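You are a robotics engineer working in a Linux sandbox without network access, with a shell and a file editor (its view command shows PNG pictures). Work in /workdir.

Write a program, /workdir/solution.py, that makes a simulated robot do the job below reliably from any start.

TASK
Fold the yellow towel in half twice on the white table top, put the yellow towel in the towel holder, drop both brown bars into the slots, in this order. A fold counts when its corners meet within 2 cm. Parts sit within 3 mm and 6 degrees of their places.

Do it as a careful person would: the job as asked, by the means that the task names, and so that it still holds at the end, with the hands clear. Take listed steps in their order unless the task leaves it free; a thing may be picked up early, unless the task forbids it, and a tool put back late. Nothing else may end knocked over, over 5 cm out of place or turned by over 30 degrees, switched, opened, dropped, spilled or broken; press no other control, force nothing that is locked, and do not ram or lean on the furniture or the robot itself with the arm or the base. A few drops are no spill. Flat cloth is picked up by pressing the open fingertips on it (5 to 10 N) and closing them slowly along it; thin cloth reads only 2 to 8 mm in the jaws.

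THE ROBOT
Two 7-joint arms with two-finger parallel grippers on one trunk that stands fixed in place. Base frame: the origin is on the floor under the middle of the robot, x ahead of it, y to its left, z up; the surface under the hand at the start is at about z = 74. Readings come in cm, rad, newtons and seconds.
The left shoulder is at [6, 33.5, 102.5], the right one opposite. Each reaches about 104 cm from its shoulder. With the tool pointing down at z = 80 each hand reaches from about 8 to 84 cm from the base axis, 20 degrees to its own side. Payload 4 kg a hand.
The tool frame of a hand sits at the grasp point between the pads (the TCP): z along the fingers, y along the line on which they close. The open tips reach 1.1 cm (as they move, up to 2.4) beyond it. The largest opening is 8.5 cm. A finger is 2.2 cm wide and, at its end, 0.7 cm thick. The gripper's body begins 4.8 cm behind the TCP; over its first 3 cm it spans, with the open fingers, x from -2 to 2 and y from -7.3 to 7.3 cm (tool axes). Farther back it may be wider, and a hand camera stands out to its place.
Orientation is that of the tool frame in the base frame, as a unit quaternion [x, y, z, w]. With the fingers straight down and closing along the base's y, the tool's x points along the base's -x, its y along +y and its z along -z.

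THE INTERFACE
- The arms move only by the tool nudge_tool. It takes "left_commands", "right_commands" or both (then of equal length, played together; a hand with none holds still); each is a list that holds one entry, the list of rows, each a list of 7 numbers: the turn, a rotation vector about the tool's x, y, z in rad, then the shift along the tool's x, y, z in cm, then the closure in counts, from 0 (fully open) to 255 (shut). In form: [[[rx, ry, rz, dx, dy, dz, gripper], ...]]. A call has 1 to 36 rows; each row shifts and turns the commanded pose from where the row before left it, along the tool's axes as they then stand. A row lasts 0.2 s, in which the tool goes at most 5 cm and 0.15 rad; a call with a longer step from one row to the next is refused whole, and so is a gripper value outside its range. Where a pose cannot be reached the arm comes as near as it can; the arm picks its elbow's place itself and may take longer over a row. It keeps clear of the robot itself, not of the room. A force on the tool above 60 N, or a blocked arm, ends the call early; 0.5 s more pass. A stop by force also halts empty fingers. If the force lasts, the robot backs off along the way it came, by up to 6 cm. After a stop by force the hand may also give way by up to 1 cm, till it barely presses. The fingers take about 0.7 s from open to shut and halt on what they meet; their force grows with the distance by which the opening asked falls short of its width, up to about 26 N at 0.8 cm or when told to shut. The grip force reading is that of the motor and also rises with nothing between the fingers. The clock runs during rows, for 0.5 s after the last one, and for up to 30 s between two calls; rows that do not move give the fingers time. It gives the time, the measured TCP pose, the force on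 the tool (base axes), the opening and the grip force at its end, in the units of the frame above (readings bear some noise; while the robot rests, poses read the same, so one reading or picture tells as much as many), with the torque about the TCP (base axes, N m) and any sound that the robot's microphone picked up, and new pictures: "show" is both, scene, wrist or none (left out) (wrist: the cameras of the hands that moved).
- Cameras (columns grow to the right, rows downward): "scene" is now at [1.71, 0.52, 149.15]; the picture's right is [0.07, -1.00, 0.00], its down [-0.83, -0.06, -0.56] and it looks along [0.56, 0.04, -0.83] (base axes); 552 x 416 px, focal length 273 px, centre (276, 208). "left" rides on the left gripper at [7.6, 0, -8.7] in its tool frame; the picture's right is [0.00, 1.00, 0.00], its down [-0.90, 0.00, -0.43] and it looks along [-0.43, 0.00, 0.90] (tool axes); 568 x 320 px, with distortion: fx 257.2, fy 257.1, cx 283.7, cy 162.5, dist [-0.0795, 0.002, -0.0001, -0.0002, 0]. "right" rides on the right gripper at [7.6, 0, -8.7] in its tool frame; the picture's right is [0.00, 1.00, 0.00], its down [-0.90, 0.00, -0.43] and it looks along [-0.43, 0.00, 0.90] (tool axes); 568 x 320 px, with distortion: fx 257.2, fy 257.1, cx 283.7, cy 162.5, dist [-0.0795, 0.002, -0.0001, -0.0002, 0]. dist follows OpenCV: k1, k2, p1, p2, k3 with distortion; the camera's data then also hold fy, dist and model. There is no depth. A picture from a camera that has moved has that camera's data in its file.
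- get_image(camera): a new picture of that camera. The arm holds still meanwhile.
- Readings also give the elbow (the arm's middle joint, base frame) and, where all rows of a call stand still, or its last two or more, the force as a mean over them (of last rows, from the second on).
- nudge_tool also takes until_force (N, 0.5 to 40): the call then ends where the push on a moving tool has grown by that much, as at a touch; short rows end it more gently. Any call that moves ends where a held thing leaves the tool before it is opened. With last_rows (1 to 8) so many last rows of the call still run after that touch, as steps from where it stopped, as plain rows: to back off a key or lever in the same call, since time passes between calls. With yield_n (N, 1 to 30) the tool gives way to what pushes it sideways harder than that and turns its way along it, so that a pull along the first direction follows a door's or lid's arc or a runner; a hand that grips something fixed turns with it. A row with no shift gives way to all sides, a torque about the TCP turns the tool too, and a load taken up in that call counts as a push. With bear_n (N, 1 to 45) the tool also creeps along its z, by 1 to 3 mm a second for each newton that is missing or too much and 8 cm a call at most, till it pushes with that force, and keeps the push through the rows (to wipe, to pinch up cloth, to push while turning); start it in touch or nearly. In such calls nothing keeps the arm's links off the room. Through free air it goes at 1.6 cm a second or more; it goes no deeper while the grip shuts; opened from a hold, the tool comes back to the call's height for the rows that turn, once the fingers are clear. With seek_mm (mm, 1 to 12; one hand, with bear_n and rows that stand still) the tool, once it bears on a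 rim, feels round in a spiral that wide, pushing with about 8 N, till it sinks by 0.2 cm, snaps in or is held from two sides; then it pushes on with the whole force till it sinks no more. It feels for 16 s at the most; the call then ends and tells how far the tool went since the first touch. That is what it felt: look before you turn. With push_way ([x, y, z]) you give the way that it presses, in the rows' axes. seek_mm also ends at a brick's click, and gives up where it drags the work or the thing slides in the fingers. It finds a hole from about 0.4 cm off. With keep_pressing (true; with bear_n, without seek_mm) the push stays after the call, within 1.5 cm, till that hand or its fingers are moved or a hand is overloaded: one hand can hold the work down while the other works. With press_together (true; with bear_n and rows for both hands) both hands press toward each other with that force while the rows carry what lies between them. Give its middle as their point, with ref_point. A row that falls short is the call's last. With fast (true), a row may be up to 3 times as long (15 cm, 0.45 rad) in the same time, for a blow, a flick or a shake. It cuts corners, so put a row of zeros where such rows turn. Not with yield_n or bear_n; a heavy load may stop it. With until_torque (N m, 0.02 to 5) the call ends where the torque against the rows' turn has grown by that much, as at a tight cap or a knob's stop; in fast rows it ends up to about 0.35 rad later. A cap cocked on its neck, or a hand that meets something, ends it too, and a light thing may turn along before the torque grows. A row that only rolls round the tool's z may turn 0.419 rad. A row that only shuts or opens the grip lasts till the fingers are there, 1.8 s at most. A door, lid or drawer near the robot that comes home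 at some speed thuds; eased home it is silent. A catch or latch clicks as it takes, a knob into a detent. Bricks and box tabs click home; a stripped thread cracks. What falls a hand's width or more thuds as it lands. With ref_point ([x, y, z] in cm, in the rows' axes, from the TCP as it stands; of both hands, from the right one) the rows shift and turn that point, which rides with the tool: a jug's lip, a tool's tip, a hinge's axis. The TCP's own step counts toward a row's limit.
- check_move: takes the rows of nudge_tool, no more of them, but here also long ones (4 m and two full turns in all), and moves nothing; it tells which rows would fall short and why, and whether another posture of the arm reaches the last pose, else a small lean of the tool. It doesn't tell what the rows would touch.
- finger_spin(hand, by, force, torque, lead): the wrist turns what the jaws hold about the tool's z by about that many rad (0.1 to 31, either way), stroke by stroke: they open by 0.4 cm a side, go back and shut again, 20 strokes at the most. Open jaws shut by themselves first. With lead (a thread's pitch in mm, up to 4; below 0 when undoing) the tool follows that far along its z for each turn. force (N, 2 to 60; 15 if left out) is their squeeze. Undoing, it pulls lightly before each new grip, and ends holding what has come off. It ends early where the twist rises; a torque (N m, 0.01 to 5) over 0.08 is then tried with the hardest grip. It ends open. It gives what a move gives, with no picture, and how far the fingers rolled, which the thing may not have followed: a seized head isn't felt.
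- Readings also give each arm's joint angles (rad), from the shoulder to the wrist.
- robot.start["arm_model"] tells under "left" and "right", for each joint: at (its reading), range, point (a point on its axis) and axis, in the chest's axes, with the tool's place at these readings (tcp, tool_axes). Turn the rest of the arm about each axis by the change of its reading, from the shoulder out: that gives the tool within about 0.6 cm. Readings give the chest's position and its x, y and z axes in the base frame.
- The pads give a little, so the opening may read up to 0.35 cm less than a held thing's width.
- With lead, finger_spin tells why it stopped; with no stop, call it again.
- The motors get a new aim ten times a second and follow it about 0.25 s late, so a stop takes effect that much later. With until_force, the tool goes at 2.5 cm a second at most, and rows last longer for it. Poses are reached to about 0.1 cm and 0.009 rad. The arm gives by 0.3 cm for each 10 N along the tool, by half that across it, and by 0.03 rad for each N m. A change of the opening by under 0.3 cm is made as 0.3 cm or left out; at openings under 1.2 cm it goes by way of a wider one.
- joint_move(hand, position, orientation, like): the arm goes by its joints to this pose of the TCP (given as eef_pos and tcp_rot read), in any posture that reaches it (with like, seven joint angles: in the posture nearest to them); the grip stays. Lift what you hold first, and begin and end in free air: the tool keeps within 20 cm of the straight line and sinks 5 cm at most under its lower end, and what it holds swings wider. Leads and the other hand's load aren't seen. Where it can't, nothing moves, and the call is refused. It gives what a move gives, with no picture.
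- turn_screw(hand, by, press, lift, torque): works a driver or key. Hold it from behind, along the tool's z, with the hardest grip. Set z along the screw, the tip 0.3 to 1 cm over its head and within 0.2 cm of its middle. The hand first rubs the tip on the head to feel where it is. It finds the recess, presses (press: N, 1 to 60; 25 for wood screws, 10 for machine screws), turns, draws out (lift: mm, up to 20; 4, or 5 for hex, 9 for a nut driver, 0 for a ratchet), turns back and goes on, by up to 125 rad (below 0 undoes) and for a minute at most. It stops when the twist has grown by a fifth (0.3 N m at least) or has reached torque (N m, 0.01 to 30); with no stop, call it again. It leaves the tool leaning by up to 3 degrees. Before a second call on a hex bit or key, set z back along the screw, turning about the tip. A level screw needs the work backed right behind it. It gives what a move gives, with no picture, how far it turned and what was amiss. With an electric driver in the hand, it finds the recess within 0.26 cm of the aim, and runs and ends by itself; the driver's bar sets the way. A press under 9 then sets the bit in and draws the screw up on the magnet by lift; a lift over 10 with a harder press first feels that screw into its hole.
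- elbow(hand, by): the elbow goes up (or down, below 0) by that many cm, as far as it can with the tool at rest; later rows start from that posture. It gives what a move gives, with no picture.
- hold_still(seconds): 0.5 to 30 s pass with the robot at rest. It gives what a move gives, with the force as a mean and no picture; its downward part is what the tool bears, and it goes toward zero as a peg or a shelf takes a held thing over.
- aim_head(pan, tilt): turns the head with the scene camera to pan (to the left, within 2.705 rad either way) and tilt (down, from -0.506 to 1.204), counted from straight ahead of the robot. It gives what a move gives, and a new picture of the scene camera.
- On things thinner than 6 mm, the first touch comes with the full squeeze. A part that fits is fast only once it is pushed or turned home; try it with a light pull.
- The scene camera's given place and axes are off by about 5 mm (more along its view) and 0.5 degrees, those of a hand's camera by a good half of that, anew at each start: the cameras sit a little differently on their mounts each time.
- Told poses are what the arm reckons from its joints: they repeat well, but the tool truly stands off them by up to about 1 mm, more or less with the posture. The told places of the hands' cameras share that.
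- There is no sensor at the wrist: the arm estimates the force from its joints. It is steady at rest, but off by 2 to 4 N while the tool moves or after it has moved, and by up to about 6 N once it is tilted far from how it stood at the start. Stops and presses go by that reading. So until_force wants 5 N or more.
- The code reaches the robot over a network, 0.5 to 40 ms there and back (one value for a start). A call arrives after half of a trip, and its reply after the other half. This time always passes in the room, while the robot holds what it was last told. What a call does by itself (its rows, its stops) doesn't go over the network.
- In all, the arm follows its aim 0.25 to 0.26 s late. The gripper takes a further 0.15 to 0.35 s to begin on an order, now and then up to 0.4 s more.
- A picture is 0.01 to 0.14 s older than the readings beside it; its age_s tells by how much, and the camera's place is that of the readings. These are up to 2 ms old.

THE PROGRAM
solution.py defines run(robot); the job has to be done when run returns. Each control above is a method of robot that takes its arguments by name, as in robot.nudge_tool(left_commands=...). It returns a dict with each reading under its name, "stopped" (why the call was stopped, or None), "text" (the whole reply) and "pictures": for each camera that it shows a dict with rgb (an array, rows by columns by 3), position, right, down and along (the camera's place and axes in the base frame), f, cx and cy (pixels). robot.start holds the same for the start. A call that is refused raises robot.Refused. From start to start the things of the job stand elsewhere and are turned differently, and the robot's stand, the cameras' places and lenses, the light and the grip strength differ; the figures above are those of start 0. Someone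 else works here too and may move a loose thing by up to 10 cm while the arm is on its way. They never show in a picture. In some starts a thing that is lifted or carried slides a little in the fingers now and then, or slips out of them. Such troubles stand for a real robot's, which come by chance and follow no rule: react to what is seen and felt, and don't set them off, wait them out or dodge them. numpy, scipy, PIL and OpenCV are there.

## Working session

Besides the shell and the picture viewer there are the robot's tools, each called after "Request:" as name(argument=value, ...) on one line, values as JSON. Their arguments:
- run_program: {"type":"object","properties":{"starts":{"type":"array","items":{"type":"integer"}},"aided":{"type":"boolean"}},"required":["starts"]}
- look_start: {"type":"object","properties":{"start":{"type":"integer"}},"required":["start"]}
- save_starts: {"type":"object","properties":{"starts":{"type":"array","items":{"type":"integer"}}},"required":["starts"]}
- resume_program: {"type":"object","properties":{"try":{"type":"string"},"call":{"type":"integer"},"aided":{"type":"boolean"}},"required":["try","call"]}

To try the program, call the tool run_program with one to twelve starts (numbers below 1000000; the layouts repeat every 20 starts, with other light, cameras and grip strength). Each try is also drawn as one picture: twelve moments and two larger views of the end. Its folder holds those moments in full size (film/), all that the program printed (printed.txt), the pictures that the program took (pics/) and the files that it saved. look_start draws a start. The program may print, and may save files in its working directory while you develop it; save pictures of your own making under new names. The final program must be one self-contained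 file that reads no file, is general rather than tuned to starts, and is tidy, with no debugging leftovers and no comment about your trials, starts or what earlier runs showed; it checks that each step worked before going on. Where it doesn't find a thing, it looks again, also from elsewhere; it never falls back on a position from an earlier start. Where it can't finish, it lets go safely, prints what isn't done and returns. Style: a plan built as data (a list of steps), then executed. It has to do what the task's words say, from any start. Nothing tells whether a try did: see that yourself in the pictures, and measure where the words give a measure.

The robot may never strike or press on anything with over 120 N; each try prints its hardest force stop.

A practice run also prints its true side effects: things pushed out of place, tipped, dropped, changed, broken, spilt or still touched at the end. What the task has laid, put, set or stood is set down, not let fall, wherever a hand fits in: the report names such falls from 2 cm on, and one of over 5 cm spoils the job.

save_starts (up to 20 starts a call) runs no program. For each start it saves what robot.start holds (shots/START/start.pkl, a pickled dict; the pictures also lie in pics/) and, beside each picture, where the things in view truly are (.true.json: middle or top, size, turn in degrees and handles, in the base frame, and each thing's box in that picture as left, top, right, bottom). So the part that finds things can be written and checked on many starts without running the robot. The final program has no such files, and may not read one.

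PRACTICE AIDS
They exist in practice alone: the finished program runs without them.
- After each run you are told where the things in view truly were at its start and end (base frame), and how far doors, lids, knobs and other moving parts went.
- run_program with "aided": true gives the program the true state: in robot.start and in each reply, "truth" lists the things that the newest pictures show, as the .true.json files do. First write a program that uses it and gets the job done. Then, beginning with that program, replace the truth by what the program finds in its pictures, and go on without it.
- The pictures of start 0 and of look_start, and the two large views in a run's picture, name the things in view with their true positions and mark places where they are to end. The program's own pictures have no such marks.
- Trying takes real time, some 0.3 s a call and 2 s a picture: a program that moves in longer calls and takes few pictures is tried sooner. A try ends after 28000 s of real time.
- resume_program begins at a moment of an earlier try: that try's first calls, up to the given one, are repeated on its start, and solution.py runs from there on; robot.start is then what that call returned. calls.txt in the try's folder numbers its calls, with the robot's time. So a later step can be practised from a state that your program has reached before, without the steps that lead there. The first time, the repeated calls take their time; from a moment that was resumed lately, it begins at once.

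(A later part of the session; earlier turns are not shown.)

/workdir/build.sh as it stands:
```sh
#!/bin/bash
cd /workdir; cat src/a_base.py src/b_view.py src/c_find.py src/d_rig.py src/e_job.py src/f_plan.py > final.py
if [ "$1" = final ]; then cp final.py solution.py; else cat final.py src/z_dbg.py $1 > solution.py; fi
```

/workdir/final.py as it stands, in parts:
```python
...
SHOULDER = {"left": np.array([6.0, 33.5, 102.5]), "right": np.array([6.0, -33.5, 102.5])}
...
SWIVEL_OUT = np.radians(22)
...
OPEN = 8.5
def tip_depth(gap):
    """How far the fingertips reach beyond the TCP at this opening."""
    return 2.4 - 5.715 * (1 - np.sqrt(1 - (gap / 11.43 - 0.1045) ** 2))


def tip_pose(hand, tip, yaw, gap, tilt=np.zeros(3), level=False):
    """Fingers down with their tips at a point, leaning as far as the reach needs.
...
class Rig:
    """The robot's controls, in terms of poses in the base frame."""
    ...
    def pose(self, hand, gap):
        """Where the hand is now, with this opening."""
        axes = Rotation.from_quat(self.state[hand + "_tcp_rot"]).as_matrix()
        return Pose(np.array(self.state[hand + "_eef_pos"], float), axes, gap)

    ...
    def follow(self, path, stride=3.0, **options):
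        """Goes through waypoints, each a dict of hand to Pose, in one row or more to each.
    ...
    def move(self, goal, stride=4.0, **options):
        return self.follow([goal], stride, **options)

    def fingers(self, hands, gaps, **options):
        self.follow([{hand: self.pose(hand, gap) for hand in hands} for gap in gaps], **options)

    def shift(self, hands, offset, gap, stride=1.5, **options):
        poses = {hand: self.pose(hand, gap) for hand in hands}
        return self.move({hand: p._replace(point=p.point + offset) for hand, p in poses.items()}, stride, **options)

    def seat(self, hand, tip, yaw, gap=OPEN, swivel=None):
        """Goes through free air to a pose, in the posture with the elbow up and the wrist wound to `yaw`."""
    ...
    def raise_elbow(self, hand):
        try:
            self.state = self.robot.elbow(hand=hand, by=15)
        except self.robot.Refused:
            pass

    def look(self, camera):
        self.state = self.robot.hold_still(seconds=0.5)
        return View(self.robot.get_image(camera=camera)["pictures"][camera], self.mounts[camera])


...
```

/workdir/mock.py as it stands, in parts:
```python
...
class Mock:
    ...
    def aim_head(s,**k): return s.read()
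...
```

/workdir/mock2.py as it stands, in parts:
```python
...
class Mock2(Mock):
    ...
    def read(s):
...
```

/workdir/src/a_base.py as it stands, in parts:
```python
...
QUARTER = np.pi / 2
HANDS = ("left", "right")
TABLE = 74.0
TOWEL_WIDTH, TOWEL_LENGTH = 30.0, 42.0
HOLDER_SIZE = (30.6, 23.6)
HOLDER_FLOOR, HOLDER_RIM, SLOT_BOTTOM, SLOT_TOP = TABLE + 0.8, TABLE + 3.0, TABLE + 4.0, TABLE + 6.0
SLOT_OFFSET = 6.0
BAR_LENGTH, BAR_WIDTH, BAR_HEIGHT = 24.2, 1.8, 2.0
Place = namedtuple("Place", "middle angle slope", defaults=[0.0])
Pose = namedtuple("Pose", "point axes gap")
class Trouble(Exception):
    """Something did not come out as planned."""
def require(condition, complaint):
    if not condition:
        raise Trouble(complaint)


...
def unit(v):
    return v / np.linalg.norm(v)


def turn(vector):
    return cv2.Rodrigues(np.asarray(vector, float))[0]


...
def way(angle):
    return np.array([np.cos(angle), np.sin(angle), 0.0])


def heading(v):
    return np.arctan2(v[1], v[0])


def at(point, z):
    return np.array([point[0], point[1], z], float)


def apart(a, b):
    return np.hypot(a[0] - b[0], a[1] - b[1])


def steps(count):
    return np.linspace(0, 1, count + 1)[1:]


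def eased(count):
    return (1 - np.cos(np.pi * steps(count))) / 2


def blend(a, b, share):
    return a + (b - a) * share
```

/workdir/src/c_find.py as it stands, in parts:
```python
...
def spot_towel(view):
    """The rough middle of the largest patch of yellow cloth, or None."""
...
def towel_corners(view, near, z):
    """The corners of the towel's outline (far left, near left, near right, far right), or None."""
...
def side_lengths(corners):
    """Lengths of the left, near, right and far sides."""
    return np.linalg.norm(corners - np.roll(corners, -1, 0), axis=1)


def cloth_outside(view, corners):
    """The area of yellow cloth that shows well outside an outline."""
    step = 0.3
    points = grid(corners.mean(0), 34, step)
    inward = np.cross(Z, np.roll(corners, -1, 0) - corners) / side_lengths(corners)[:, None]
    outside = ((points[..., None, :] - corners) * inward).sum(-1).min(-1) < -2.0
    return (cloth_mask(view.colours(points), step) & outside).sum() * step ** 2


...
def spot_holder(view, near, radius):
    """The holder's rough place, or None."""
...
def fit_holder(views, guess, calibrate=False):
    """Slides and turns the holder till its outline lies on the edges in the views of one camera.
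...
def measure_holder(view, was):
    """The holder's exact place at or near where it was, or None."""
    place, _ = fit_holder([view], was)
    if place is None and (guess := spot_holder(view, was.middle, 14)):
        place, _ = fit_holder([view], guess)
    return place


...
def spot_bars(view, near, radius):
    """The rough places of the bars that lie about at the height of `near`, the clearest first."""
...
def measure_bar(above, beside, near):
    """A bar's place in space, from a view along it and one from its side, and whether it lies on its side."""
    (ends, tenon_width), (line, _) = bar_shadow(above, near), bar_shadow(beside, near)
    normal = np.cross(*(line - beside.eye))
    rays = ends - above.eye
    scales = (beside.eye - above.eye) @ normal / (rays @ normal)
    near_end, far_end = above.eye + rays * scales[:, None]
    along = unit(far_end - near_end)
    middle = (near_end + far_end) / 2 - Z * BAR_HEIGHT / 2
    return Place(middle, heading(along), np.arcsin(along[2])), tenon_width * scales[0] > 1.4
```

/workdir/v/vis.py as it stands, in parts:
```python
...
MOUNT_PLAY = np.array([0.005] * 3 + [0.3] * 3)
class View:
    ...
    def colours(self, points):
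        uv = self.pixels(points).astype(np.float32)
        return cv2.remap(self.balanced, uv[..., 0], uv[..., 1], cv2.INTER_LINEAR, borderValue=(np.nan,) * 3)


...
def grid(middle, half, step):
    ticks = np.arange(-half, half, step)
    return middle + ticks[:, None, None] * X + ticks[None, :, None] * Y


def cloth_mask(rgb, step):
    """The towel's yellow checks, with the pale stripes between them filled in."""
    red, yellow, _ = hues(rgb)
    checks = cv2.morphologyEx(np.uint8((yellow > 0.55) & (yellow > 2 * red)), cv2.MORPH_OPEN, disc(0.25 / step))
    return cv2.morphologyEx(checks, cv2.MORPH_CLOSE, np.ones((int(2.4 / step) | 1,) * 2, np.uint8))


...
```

View /workdir/v/a.png

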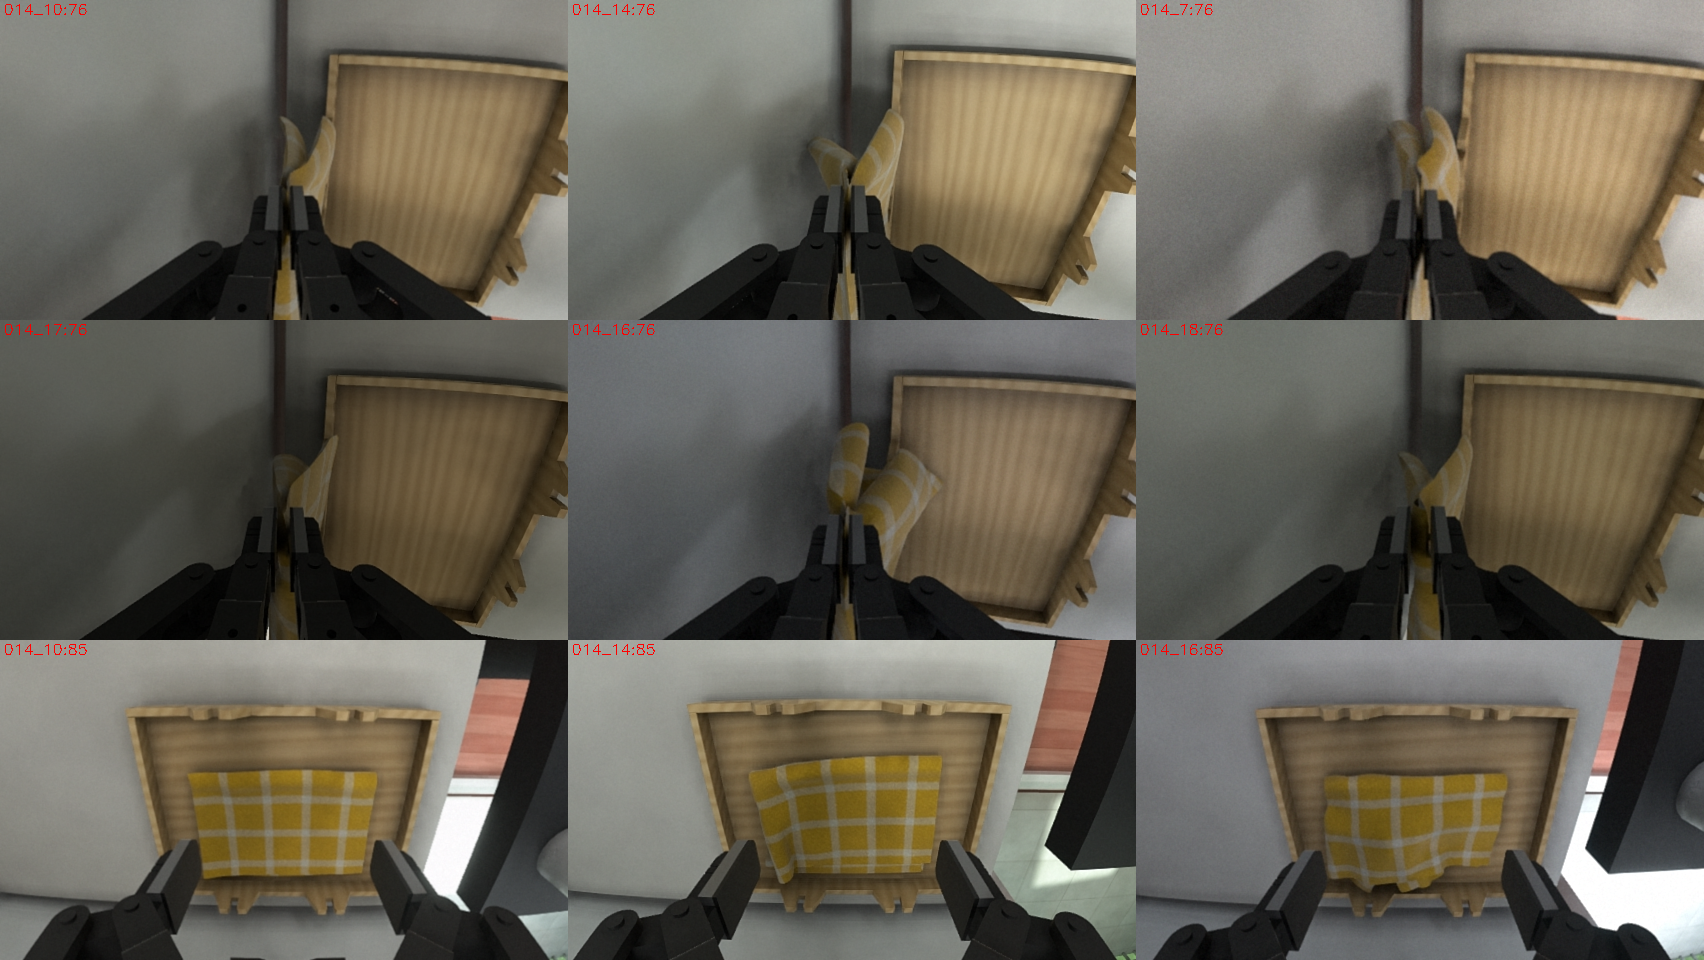

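```bash
cd /workdir && python3 - <<'E'
s=open('src/c_find.py').read()
s=s.replace('''    along = unit(far_end - near_end)
    middle = (near_end + far_end) / 2 - Z * BAR_HEIGHT / 2
''','''    along = unit(far_end - near_end)
    middle = near_end + along * BAR_LENGTH / 2 - Z * BAR_HEIGHT / 2
''')
s=s.replace('''def cloth_outside(view, corners):
    """The area of yellow cloth that shows well outside an outline."""
    step = 0.3
    points = grid(corners.mean(0), 34, step)
    inward = np.cross(Z, np.roll(corners, -1, 0) - corners) / side_lengths(corners)[:, None]
    outside = ((points[..., None, :] - corners) * inward).sum(-1).min(-1) < -2.0
    return (cloth_mask(view.colours(points), step) & outside).sum() * step ** 2
''','''def cloth_areas(view, corners, margin):
    """The areas of yellow cloth that show within and beyond an outline, widened by a margin."""
    step = 0.3
    points = grid(corners.mean(0), 34, step)
    inward = np.cross(Z, np.roll(corners, -1, 0) - corners) / side_lengths(corners)[:, None]
    within = ((points[..., None, :] - corners) * inward).sum(-1).min(-1) > -margin
    cloth = cloth_mask(view.colours(points), step)
    return cloth[within].sum() * step ** 2, cloth[~within].sum() * step ** 2
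''')
open('src/c_find.py','w').write(s)
E
cat > src/e_job.py <<'E'

# ---------------------------------------------------------------- what is known of the table

CALIBRATION_LOOKS = [(-7, -6, 19, 30), (0, -6, 15, 90), (7, -3, 19, 180), (8, -28, 21, 180)]


class Job:
    """The robot and the latest knowledge of where things are."""

    def __init__(self, robot):
        self.rig = Rig(robot)
        self.holder = None      # its Place
        self.bench = None       # a free spot on the table that both hands reach
        self.towel = None       # its middle
        self.outline = None     # its corners
        self.astray = []        # Places near which a bar may lie, other than in its slots

    def near_holder(self, dx, dy, z):
        return at(self.holder.middle + turn(Z * self.holder.angle) @ [dx, dy, 0], z)

    def park_right(self):
        self.rig.seat("right", np.array([36.0, -58.0, 100.0]), -QUARTER)

    def park_left(self):
        self.rig.seat("left", np.array([38.0, 24.0, 112.0]), QUARTER)

    def scene_views(self):
        """The scene camera's picture, then more of them with the arms out of the way and the head turned."""
        yield self.rig.look("scene")
        self.park_right()
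        self.park_left()
        for pan in (0.45, -0.45, 0.0):
            self.rig.robot.aim_head(pan=pan, tilt=1.0)
            yield self.rig.look("scene")

    def let_go(self):
        """Lowers what the hands hold, opens them and lifts them clear."""
        rig = self.rig
        holding = [hand for hand in HANDS if 0.12 < rig.gap(hand) < BAR_WIDTH + 0.6]
        if holding:
            rig.shift(holding, Z * (TABLE + 0.6 - min(rig.tip(hand)[2] for hand in holding)), 0, 1.0, until_force=7)
            rig.fingers(holding, [2.6, 4.0])
        for hand in HANDS:
            if rig.tip(hand)[2] < TABLE + 17:
                rig.fingers([hand], [4.0])
                rig.shift([hand], Z * (TABLE + 18 - rig.tip(hand)[2]), 4.0)


def look_at_holder(job):
    """Measures the holder's place from above, searching for it if need be; returns the view."""
    def guesses():
        if job.holder:
            yield job.holder
        yield from filter(None, (spot_holder(view, (50, 25), 25) for view in job.scene_views()))

    for job.holder in guesses():
        for height in (18, 24):
            job.rig.seat("left", job.near_holder(0, -7, TABLE + height), job.holder.angle + QUARTER)
            view = job.rig.look("left")
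            if place := measure_holder(view, job.holder):
                job.holder = place
                return view
    raise Trouble("the holder was not found")


def surveyed(job):
    return job.bench is not None


def survey(job):
    """Finds the holder and calibrates the left hand's camera on it."""
    rig = job.rig
    job.park_right()
    look_at_holder(job)
    views = []
    for dx, dy, height, yaw in CALIBRATION_LOOKS:
        rig.move({"left": tip_pose("left", job.near_holder(dx, dy, TABLE + height), np.radians(yaw), OPEN)})
        views.append(rig.look("left"))
    place, mount = fit_holder(views, job.holder, calibrate=True)
    require(place and (abs(mount) < 5 * MOUNT_PLAY).all(), "the looks at the holder do not agree")
    job.holder, rig.mounts["left"] = place, mount
    job.bench = at(place.middle + [np.clip(50 - place.middle[0], -1.5, 7), -30.5, 0], TABLE)


# ---------------------------------------------------------------- the towel

class Grip(namedtuple("Grip", "spans yaws")):
    """Both hands on one line across the towel, at `spans` from its middle, jaws square to the line."""

    def tips(self, line):
        return {hand: line.middle + span * way(line.angle) for hand, span in zip(HANDS, self.spans)}

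    def poses(self, line, z, gap=0.0, tilts=(0, 0), toward=X, level=False):
        return {hand: tip_pose(hand, at(tip, z), line.angle + yaw, gap, np.cross(Z, toward) * np.radians(tilt), level)
                for (hand, tip), yaw, tilt in zip(self.tips(line).items(), self.yaws, tilts)}


# How a hanging towel is laid: its size along the way, how far it hangs from the fingertips, the runs before and
# after it unrolls, and the hands' tilts at the beginning and at the end.
Lay = namedtuple("Lay", "length hang lead drag tilts_first tilts_last")

FIRST_GRIP = Grip((13.5, -13.5), (np.pi, -np.pi))
SECOND_GRIP = Grip((8.7, -7.5), (np.pi, 0.0))
CARRY_GRIP = Grip((8.2, -7.8), (np.pi, 0.0))
FIRST_LAY = Lay(TOWEL_LENGTH / 2, 19.1, 4.5, 3.5, (0, 0), (10, 10))
SECOND_LAY = Lay(TOWEL_WIDTH / 2, 13.1, 4.5, 3.5, (0, 0), (10, 10))
HOLDER_LAY = Lay(TOWEL_WIDTH / 2, 11.25, 3.5, 1.0, (15, 38), (0, 20))
TOWEL_SIZES = [(TOWEL_WIDTH, TOWEL_LENGTH), (TOWEL_LENGTH / 2, TOWEL_WIDTH), (TOWEL_LENGTH / 2, TOWEL_WIDTH / 2)]
CLOTH_PRESS = 7
CREASE_SHIFT = 0.35
SECOND_GAP, SECOND_SLACK, SECOND_SHIFT = 4.9, 0.0, 0.0
SPINE_INSET, SPINE_REACH = 4.3, 5.2


def measure_towel(job, folds):
    """Measures the towel's outline from above, searching for it if need be."""
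    def guesses():
        for _ in range(3):
            if job.towel is not None:
                yield job.towel
        for view in job.scene_views():
            if (found := spot_towel(view)) is not None:
                yield found
                yield job.towel

    rig = job.rig
    for job.towel in guesses():
        rig.seat("right", at(job.towel - [9, 28, 0], TABLE + 21), 0.0 if folds else -np.pi)
        rig.seat("left", at(job.towel + [TOWEL_SIZES[folds][0] / 2 - 5, 3, 0], TABLE + 21), np.pi, swivel=SWIVEL_OUT)
        view = rig.look("left")
        job.outline = towel_corners(view, job.towel, TABLE + 0.2 * (1 + folds))
        was, found = job.towel, spot_towel(view) if job.outline is None else job.outline.mean(0)
        job.towel = was if found is None else found
        if job.outline is not None and apart(was, job.towel) < 4:
            return
    raise Trouble("the towel's outline was not seen")


def has_size(outline, folds, tolerance):
    return (abs(side_lengths(outline) - np.tile(TOWEL_SIZES[folds], 2)) < tolerance).all()


def towel_found(job):
    return job.outline is not None


def folded(job, folds):
    """Corners that miss each other by some length make the outline larger by half of it."""
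    measure_towel(job, folds)
    return has_size(job.outline, folds, 1.6)


def hover(job, poses):
    job.rig.move(poses)
    require(cloth_areas(job.rig.look("left"), job.outline, 2.0)[1] < 12, "the towel has been moved")


def require_cloth(rig):
    require(all(rig.gap(hand) > 0.1 for hand in HANDS), "a hand does not hold the towel")


def finish_pinch(rig):
    """Keeps pressing till both hands have shut."""
    for _ in range(3):
        if all(rig.state[hand + "_grasp_force"] > 10 for hand in HANDS):
            break
        rig.fingers(HANDS, [0] * 3, bear_n=CLOTH_PRESS)
    require_cloth(rig)


def pinch(job, grip, line, gap, slack=0.0):
    """Presses the open fingertips on the cloth to either side of a line and shuts them along it.

    Before they shut, the hands draw apart by `slack` each, which smooths the cloth between them.
    """
    rig = job.rig
    landing = grip._replace(spans=grip.spans - slack * np.sign(grip.spans))
    hover(job, landing.poses(line, TABLE + 10, gap, level=True))
    rig.move(landing.poses(line, TABLE + 1, gap, level=True), 2.0)
    rig.fingers(HANDS, [gap] * 8, bear_n=CLOTH_PRESS)
    if slack:
        now = {hand: rig.pose(hand, gap) for hand in HANDS}
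        rig.follow([{hand: p._replace(point=p.point + side * share * slack * way(line.angle))
                     for (hand, p), side in zip(now.items(), (1, -1))} for share in steps(4)], bear_n=CLOTH_PRESS)
    rig.fingers(HANDS, [*blend(gap, 1.0, steps(5)), 0], bear_n=CLOTH_PRESS)
    finish_pinch(rig)


def pinch_spine(job, grip, line, reach):
    """Pinches the folded edge: one fingertip rests on the cloth at `line`, the other sweeps the edge up to it."""
    rig = job.rig
    inward = way(line.angle + QUARTER)
    upright = grip.poses(line, TABLE, level=True)

    def poses(z, gap):
        result = {}
        for hand, tip in grip.tips(line).items():
            axes = turn(np.cross(inward, Z) * np.arcsin(0.25 / (gap + 0.7))) @ upright[hand].axes
            jaws = axes[:, 1] * np.sign(axes[:, 1] @ inward)
            result[hand] = Pose(at(tip, z) - jaws * gap / 2 - axes[:, 2] * tip_depth(gap), axes, gap)
        return result

    hover(job, poses(TABLE + 10, reach))
    rig.move(poses(TABLE + 1.3, reach), 2.0)
    rig.fingers(HANDS, [reach] * 8, bear_n=CLOTH_PRESS)
    offsets = {hand: rig.pose(hand, None).point - pose.point for hand, pose in poses(TABLE, reach).items()}
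    gaps = list(np.linspace(reach, 1.3, 12))
    # The fingers lag a row behind their orders, so each row's pose is that for the opening before.
    rig.follow([{hand: Pose(p.point + offsets[hand], p.axes, order) for hand, p in poses(TABLE, gap).items()}
                for gap, order in zip(gaps + [1.0] * 3, gaps[1:] + [0] * 4)], bear_n=CLOTH_PRESS)
    finish_pinch(rig)


def lift(rig, grip, line, height):
    """Lifts the pinched towel till it hangs free; returns the line that the fingertips are on."""
    rig.follow([grip.poses(line, TABLE + 0.2 + height * share) for share in steps(10)])
    require_cloth(rig)
    return Place(at(line.middle, TABLE + 0.2 + height), line.angle)


def lay_path(lay, goal, toward):
    """Fingertip places that land the hanging towel's hem, unroll the rest from there and pull it straight."""
    low = 0.75
    runs = np.cumsum([0, lay.lead, 1.05 * (lay.hang - 0.8 - low), lay.drag])
    heights = [lay.hang + 2.2, lay.hang - 0.8, low, low]
    start = goal + toward * (lay.hang - lay.length / 2 - runs[-1])
    return [(start + toward * run + Z * np.interp(run, runs, heights), run / runs[-1])
            for run in np.unique(np.r_[np.linspace(0, runs[-1], int(runs[-1] / 0.9)), runs].round(3))]


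def swing(rig, grip, line, goal, tilts_from, tilts_to, toward):
    """Carries the hanging towel, at its height, to another line."""
    z = line.middle[2]
    rig.follow([grip.poses(Place(blend(line.middle, goal.middle, s), blend(line.angle, goal.angle, s)), z,
                           tilts=blend(np.array(tilts_from), np.array(tilts_to), s), toward=toward) for s in eased(18)])
    require_cloth(rig)
    return Place(at(goal.middle, z), goal.angle)


def lay_down(rig, grip, line, lay, goal, toward):
    """Carries the hanging towel on and lays it flat, with its middle at the goal and its fold foremost."""
    path = lay_path(lay, goal, toward)
    line = swing(rig, grip, line, Place(path[0][0], heading(toward) + QUARTER), lay.tilts_first, lay.tilts_first, toward)
    first, last = np.array(lay.tilts_first), np.array(lay.tilts_last)
    lead_in = [(blend(line.middle, path[0][0], share), 0) for share in steps(4)]
    rig.follow([grip.poses(Place(point, line.angle), point[2], tilts=blend(first, last, share ** 2), toward=toward)
                for point, share in lead_in + path])
    rig.fingers(HANDS, [1.9, 3.8])
    rig.shift(HANDS, Z * 10, 3.8)


def fold(job, grip, line, lay, goal, toward):
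    """Lifts the towel by its pinched middle, so that the halves hang together, and lays them down."""
    job.towel = goal
    lay_down(job.rig, grip, lift(job.rig, grip, line, lay.hang + 4.7), lay, goal, toward)


def fold_once(job):
    require(has_size(job.outline, 0, 9), "the towel does not lie spread out")
    far_left, near_left, near_right, far_right = job.outline
    angle = heading(far_left - near_left + far_right - near_right)
    line = Place(job.towel + way(angle + QUARTER) * CREASE_SHIFT, angle)
    pinch(job, FIRST_GRIP, line, 4.6, slack=0.45)
    fold(job, FIRST_GRIP, line, FIRST_LAY, job.bench, X)


def fold_twice(job):
    require(has_size(job.outline, 1, 5), "the towel does not lie folded once")
    _, near_left, near_right, _ = job.outline
    angle = heading(near_left - near_right) - QUARTER
    line = Place((near_left + near_right) / 2 + way(angle) * side_lengths(job.outline)[::2].mean() / 2
                 + way(angle + QUARTER) * SECOND_SHIFT, angle)
    pinch(job, SECOND_GRIP, line, SECOND_GAP, SECOND_SLACK)
    fold(job, SECOND_GRIP, line, SECOND_LAY, job.bench + Y * 1.5, -Y)


def stowed(job):
    if apart(job.towel, job.holder.middle) > HOLDER_SIZE[1] / 2:
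        return False
    job.park_right()
    view = look_at_holder(job)
    rim = np.array([job.near_holder(x * HOLDER_SIZE[0] / 2, y * HOLDER_SIZE[1] / 2, HOLDER_RIM)
                    for x, y in ((1, 1), (-1, 1), (-1, -1), (1, -1))])
    within, beyond = cloth_areas(view, rim, 0.0)
    return within > np.prod(TOWEL_SIZES[2]) / 3 and beyond < 5


def stow_towel(job):
    rig, grip, lay = job.rig, CARRY_GRIP, HOLDER_LAY
    if job.outline is None:
        measure_towel(job, 2)
    _, _, near_right, far_right = job.outline
    angle = heading(far_right - near_right)
    line = Place((near_right + far_right) / 2 + way(angle + QUARTER) * SPINE_INSET, angle)
    pinch_spine(job, grip, line, SPINE_REACH)
    line = lift(rig, grip, Place(line.middle - way(angle + QUARTER) * 0.5, angle), 18.8)
    halfway = Place(blend(line.middle, job.holder.middle, 0.6), job.holder.angle)
    line = swing(rig, grip, line, halfway, (0, 0), lay.tilts_first, -Y)
    rig.raise_elbow("left")
    for _ in range(3):
        line = swing(rig, grip, line, job.holder, lay.tilts_first, lay.tilts_first, -Y)
        was, job.holder = job.holder, measure_holder(rig.look("left"), job.holder) or job.holder
        if apart(was.middle, job.holder.middle) < 2:
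            break
    job.towel = job.holder.middle
    lay_down(rig, grip, line, lay, job.near_holder(0, 0.3, HOLDER_FLOOR), way(job.holder.angle - QUARTER))


# ---------------------------------------------------------------- the bars

BAR_OPENING = 4.2
BAR_GRIP_HEIGHT = 0.4       # of the fingertips over the bar's underside
TABLE_CLEARANCE = 3.2       # of a carried bar's underside
SLOT_CLEARANCE = SLOT_TOP - SLOT_BOTTOM + 1.6
LEFT_REACH = 62             # from the shoulder, with the hand upright
ROLL = np.radians(58)       # a bar let go at this tilt settles on its next face


def bar_yaw(hand, bar):
    return bar.angle % np.pi - (np.pi if hand == "right" else 0)


def bar_pose(hand, bar, rise, gap, back=0.0, aside=0.0):
    """The hand across a bar, `rise` over the height of the grip and `back` from its middle toward the camera."""
    yaw = bar_yaw(hand, bar)
    tip = bar.middle - way(yaw) * back + way(yaw + QUARTER) * aside + Z * (BAR_GRIP_HEIGHT + rise)
    return {hand: tip_pose(hand, tip, yaw, gap, level=True)}


def slot_place(job, side):
    return Place(job.near_holder(side * SLOT_OFFSET, 0, SLOT_BOTTOM), job.holder.angle + QUARTER)


def bar_ends(bar):
    along = way(bar.angle) * np.cos(bar.slope) + Z * np.sin(bar.slope)
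    return bar.middle + np.outer([1, -1], along) * BAR_LENGTH / 2


def in_slot(job, bar, side):
    slot = slot_place(job, side)
    errors = (bar_ends(bar) - slot.middle) @ turn(Z * slot.angle)
    return (abs(errors[:, 1:]) < [0.6, 0.8]).all() and abs(errors[:, 0].mean()) < 1.2


def locate_bar(job, hand, bar):
    """Measures the bar that lies about here; returns its place and whether it lies on its side."""
    rig = job.rig
    yaw = bar_yaw(hand, bar)
    rig.seat(hand, at(bar.middle - way(yaw) * 6.5, TABLE + 19), yaw)
    for _ in range(4):
        views = []
        for aside in (5 * np.sign(np.cross(way(yaw), job.bench - bar.middle)[2] + 1), 0):
            rig.move(bar_pose(hand, bar, 11, OPEN, back=6.5, aside=aside))
            views.append(rig.look(hand))
        was, (bar, rolled) = bar, measure_bar(views[1], views[0], bar.middle)
        require(abs(bar.middle[2] - TABLE - 4) < 6, "what was seen is no bar")
        if np.linalg.norm(was.middle - bar.middle) < 1.5 and abs(np.sin(was.angle - bar.angle)) < 0.1:
            return bar, rolled
    raise Trouble("the bar does not lie still")


def bar_seated(job, side):
    """Looks whether a bar sits in these slots; notes any that lies on the holder outside its slots."""
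    seated = False
    for guess in spot_bars(look_at_holder(job), at(job.holder.middle, SLOT_BOTTOM), 12):
        bar, _ = locate_bar(job, "left", guess)
        seated |= in_slot(job, bar, side)
        if not any(in_slot(job, bar, s) for s in (1, -1)):
            job.astray.append(bar)
    return seated


def nearer_hand(bar):
    return "left" if apart(bar.middle, SHOULDER["left"]) < LEFT_REACH or bar.middle[1] > 0 else "right"


def find_loose_bar(job):
    """The hand for the next bar, the bar's place, and whether it lies on its side."""
    def guesses():
        while job.astray:
            yield job.astray.pop()
        for view in job.scene_views():
            bars = spot_bars(view, job.bench - Y * 20, 38)
            yield from sorted((b for b in bars if apart(b.middle, job.holder.middle) > 16), key=lambda b: -b.middle[1])

    for guess in guesses():
        hand = nearer_hand(guess)
        if hand == "left":
            job.park_right()
        try:
            bar, rolled = locate_bar(job, hand, guess)
        except (Trouble, job.rig.robot.Refused):
            continue
        if not any(in_slot(job, bar, side) for side in (1, -1)):
            return hand, bar, rolled
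    raise Trouble("no loose bar was found")


def require_bar(rig, hand):
    require(abs(rig.gap(hand) - BAR_WIDTH) < 0.5, "the bar is not in the fingers")


def settle(rig, goal):
    """Goes to a pose and takes out what error is left."""
    rig.move(goal, 2.0)
    rig.move(goal)


def take_bar(job, hand, bar, height):
    """Grips a bar in its middle and lifts its underside to a height; returns how far back of the middle it is held."""
    rig = job.rig
    settle(rig, bar_pose(hand, bar, 3, BAR_OPENING))
    rig.move(bar_pose(hand, bar, 0, BAR_OPENING), 0.5, until_force=10)
    require(rig.tip(hand)[2] < bar.middle[2] + BAR_HEIGHT - 0.7, "the fingers met something")
    rig.fingers([hand], [3.0, 2.2, 0, 0])
    require_bar(rig, hand)
    held = (bar.middle - rig.tip(hand)) @ way(bar_yaw(hand, bar))
    rig.shift([hand], Z * (height - bar.middle[2]), 0)
    require_bar(rig, hand)
    return held


def lies_flat(bar):
    return (abs(bar_ends(bar)[:, 2] - TABLE) < 0.8).all()


def bring_to_bench(job, hand, bar, rolled):
    """Sets a bar down upright where the left hand reaches it; returns that place."""
    rig = job.rig
    goal = Place(at((job.bench[0], min(job.bench[1], job.holder.middle[1] - 30)), TABLE), QUARTER)
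    droop = abs(np.sin(bar.slope)) * BAR_LENGTH / 2
    height = TABLE + TABLE_CLEARANCE if lies_flat(bar) else max(bar.middle[2], SLOT_TOP) + droop + 1.5
    take_bar(job, hand, bar._replace(middle=at(bar.middle, TABLE)) if lies_flat(bar) else bar, height)
    rig.move(bar_pose(hand, goal, height - TABLE, 0), 2.0)
    require_bar(rig, hand)
    down = bar_pose(hand, goal, 0.05, 0)[hand]
    if rolled and lies_flat(bar):
        roll, axis = turn(-Y * ROLL), goal.middle + Z * BAR_HEIGHT / 2
        down = Pose(axis + Z * 1.2 + roll @ (down.point - axis), roll @ down.axes, 0)
        rig.move({hand: down._replace(point=down.point + Z * 2)}, 2.0)
    rig.move({hand: down}, 0.4, until_force=7)
    rig.fingers([hand], [2.6] * 2)
    rig.shift([hand], -5 * down.axes[:, 2], 2.6, 1.0)
    rig.shift([hand], Z * 10, BAR_OPENING, 2.5)
    if hand == "right":
        job.park_right()
    return goal


def line_up(job, side, held):
    """Holds the bar over its slots, following the holder if that has been moved."""
    rig = job.rig
    for _ in range(5):
        settle(rig, bar_pose("left", slot_place(job, side), SLOT_CLEARANCE, 0, back=held))
        require_bar(rig, "left")
        place, _ = fit_holder([rig.look("left")], job.holder)
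        if place is None:
            rig.move(bar_pose("left", slot_place(job, 0), 13, 0, back=7), 2.0)
            place = measure_holder(rig.look("left"), job.holder)
            require(place, "the holder is not where it was seen")
        was, job.holder = job.holder, place
        if apart(was.middle, place.middle) < 0.5:
            return
    raise Trouble("the holder does not stand still")


def slot_bar(job, side):
    rig = job.rig
    hand, bar, rolled = find_loose_bar(job)
    for _ in range(3):
        if hand == "left" and lies_flat(bar) and not rolled:
            break
        guess = bring_to_bench(job, hand, bar, rolled)
        hand, (bar, rolled) = "left", locate_bar(job, "left", guess)
    require(not rolled, "the bar lies on its side")
    held = take_bar(job, "left", Place(at(bar.middle, TABLE), bar.angle), SLOT_BOTTOM + SLOT_CLEARANCE)
    line_up(job, side, held)
    settle(rig, bar_pose("left", slot_place(job, side), SLOT_CLEARANCE - 0.8, 0, back=held))
    rig.move(bar_pose("left", slot_place(job, side), 0, 0, back=held), 0.25, until_force=5)
    require_bar(rig, "left")
    if rig.tip("left")[2] > SLOT_BOTTOM + BAR_GRIP_HEIGHT + 0.7:
        rig.fingers(["left"], [0] * 3, bear_n=8, seek_mm=4)
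    rig.fingers(["left"], [2.6, BAR_OPENING])
    rig.shift(["left"], Z * 10, BAR_OPENING)


def hands_clear(job):
    return all(job.rig.tip(hand)[2] > TABLE + 24 for hand in HANDS)


def clear_hands(job):
    job.park_right()
    job.park_left()
E
cat > src/f_plan.py <<'E'


# ---------------------------------------------------------------- the plan

# A step's action is repeated till its check passes, `tries` times at the most.
Step = namedtuple("Step", "name action check arguments tries")

PLAN = [
    Step("find the holder", survey, surveyed, (), 4),
    Step("find the towel", lambda job: measure_towel(job, 0), towel_found, (), 2),
    Step("fold the towel in half", lambda job, _: fold_once(job), folded, (1,), 3),
    Step("fold the towel in half again", lambda job, _: fold_twice(job), folded, (2,), 3),
    Step("put the towel in the holder", stow_towel, stowed, (), 3),
    Step("set a bar into the far slots", slot_bar, bar_seated, (1,), 10),
    Step("set a bar into the near slots", slot_bar, bar_seated, (-1,), 10),
    Step("take the hands away", clear_hands, hands_clear, (), 2),
]
E
```

```text
(no output)
```

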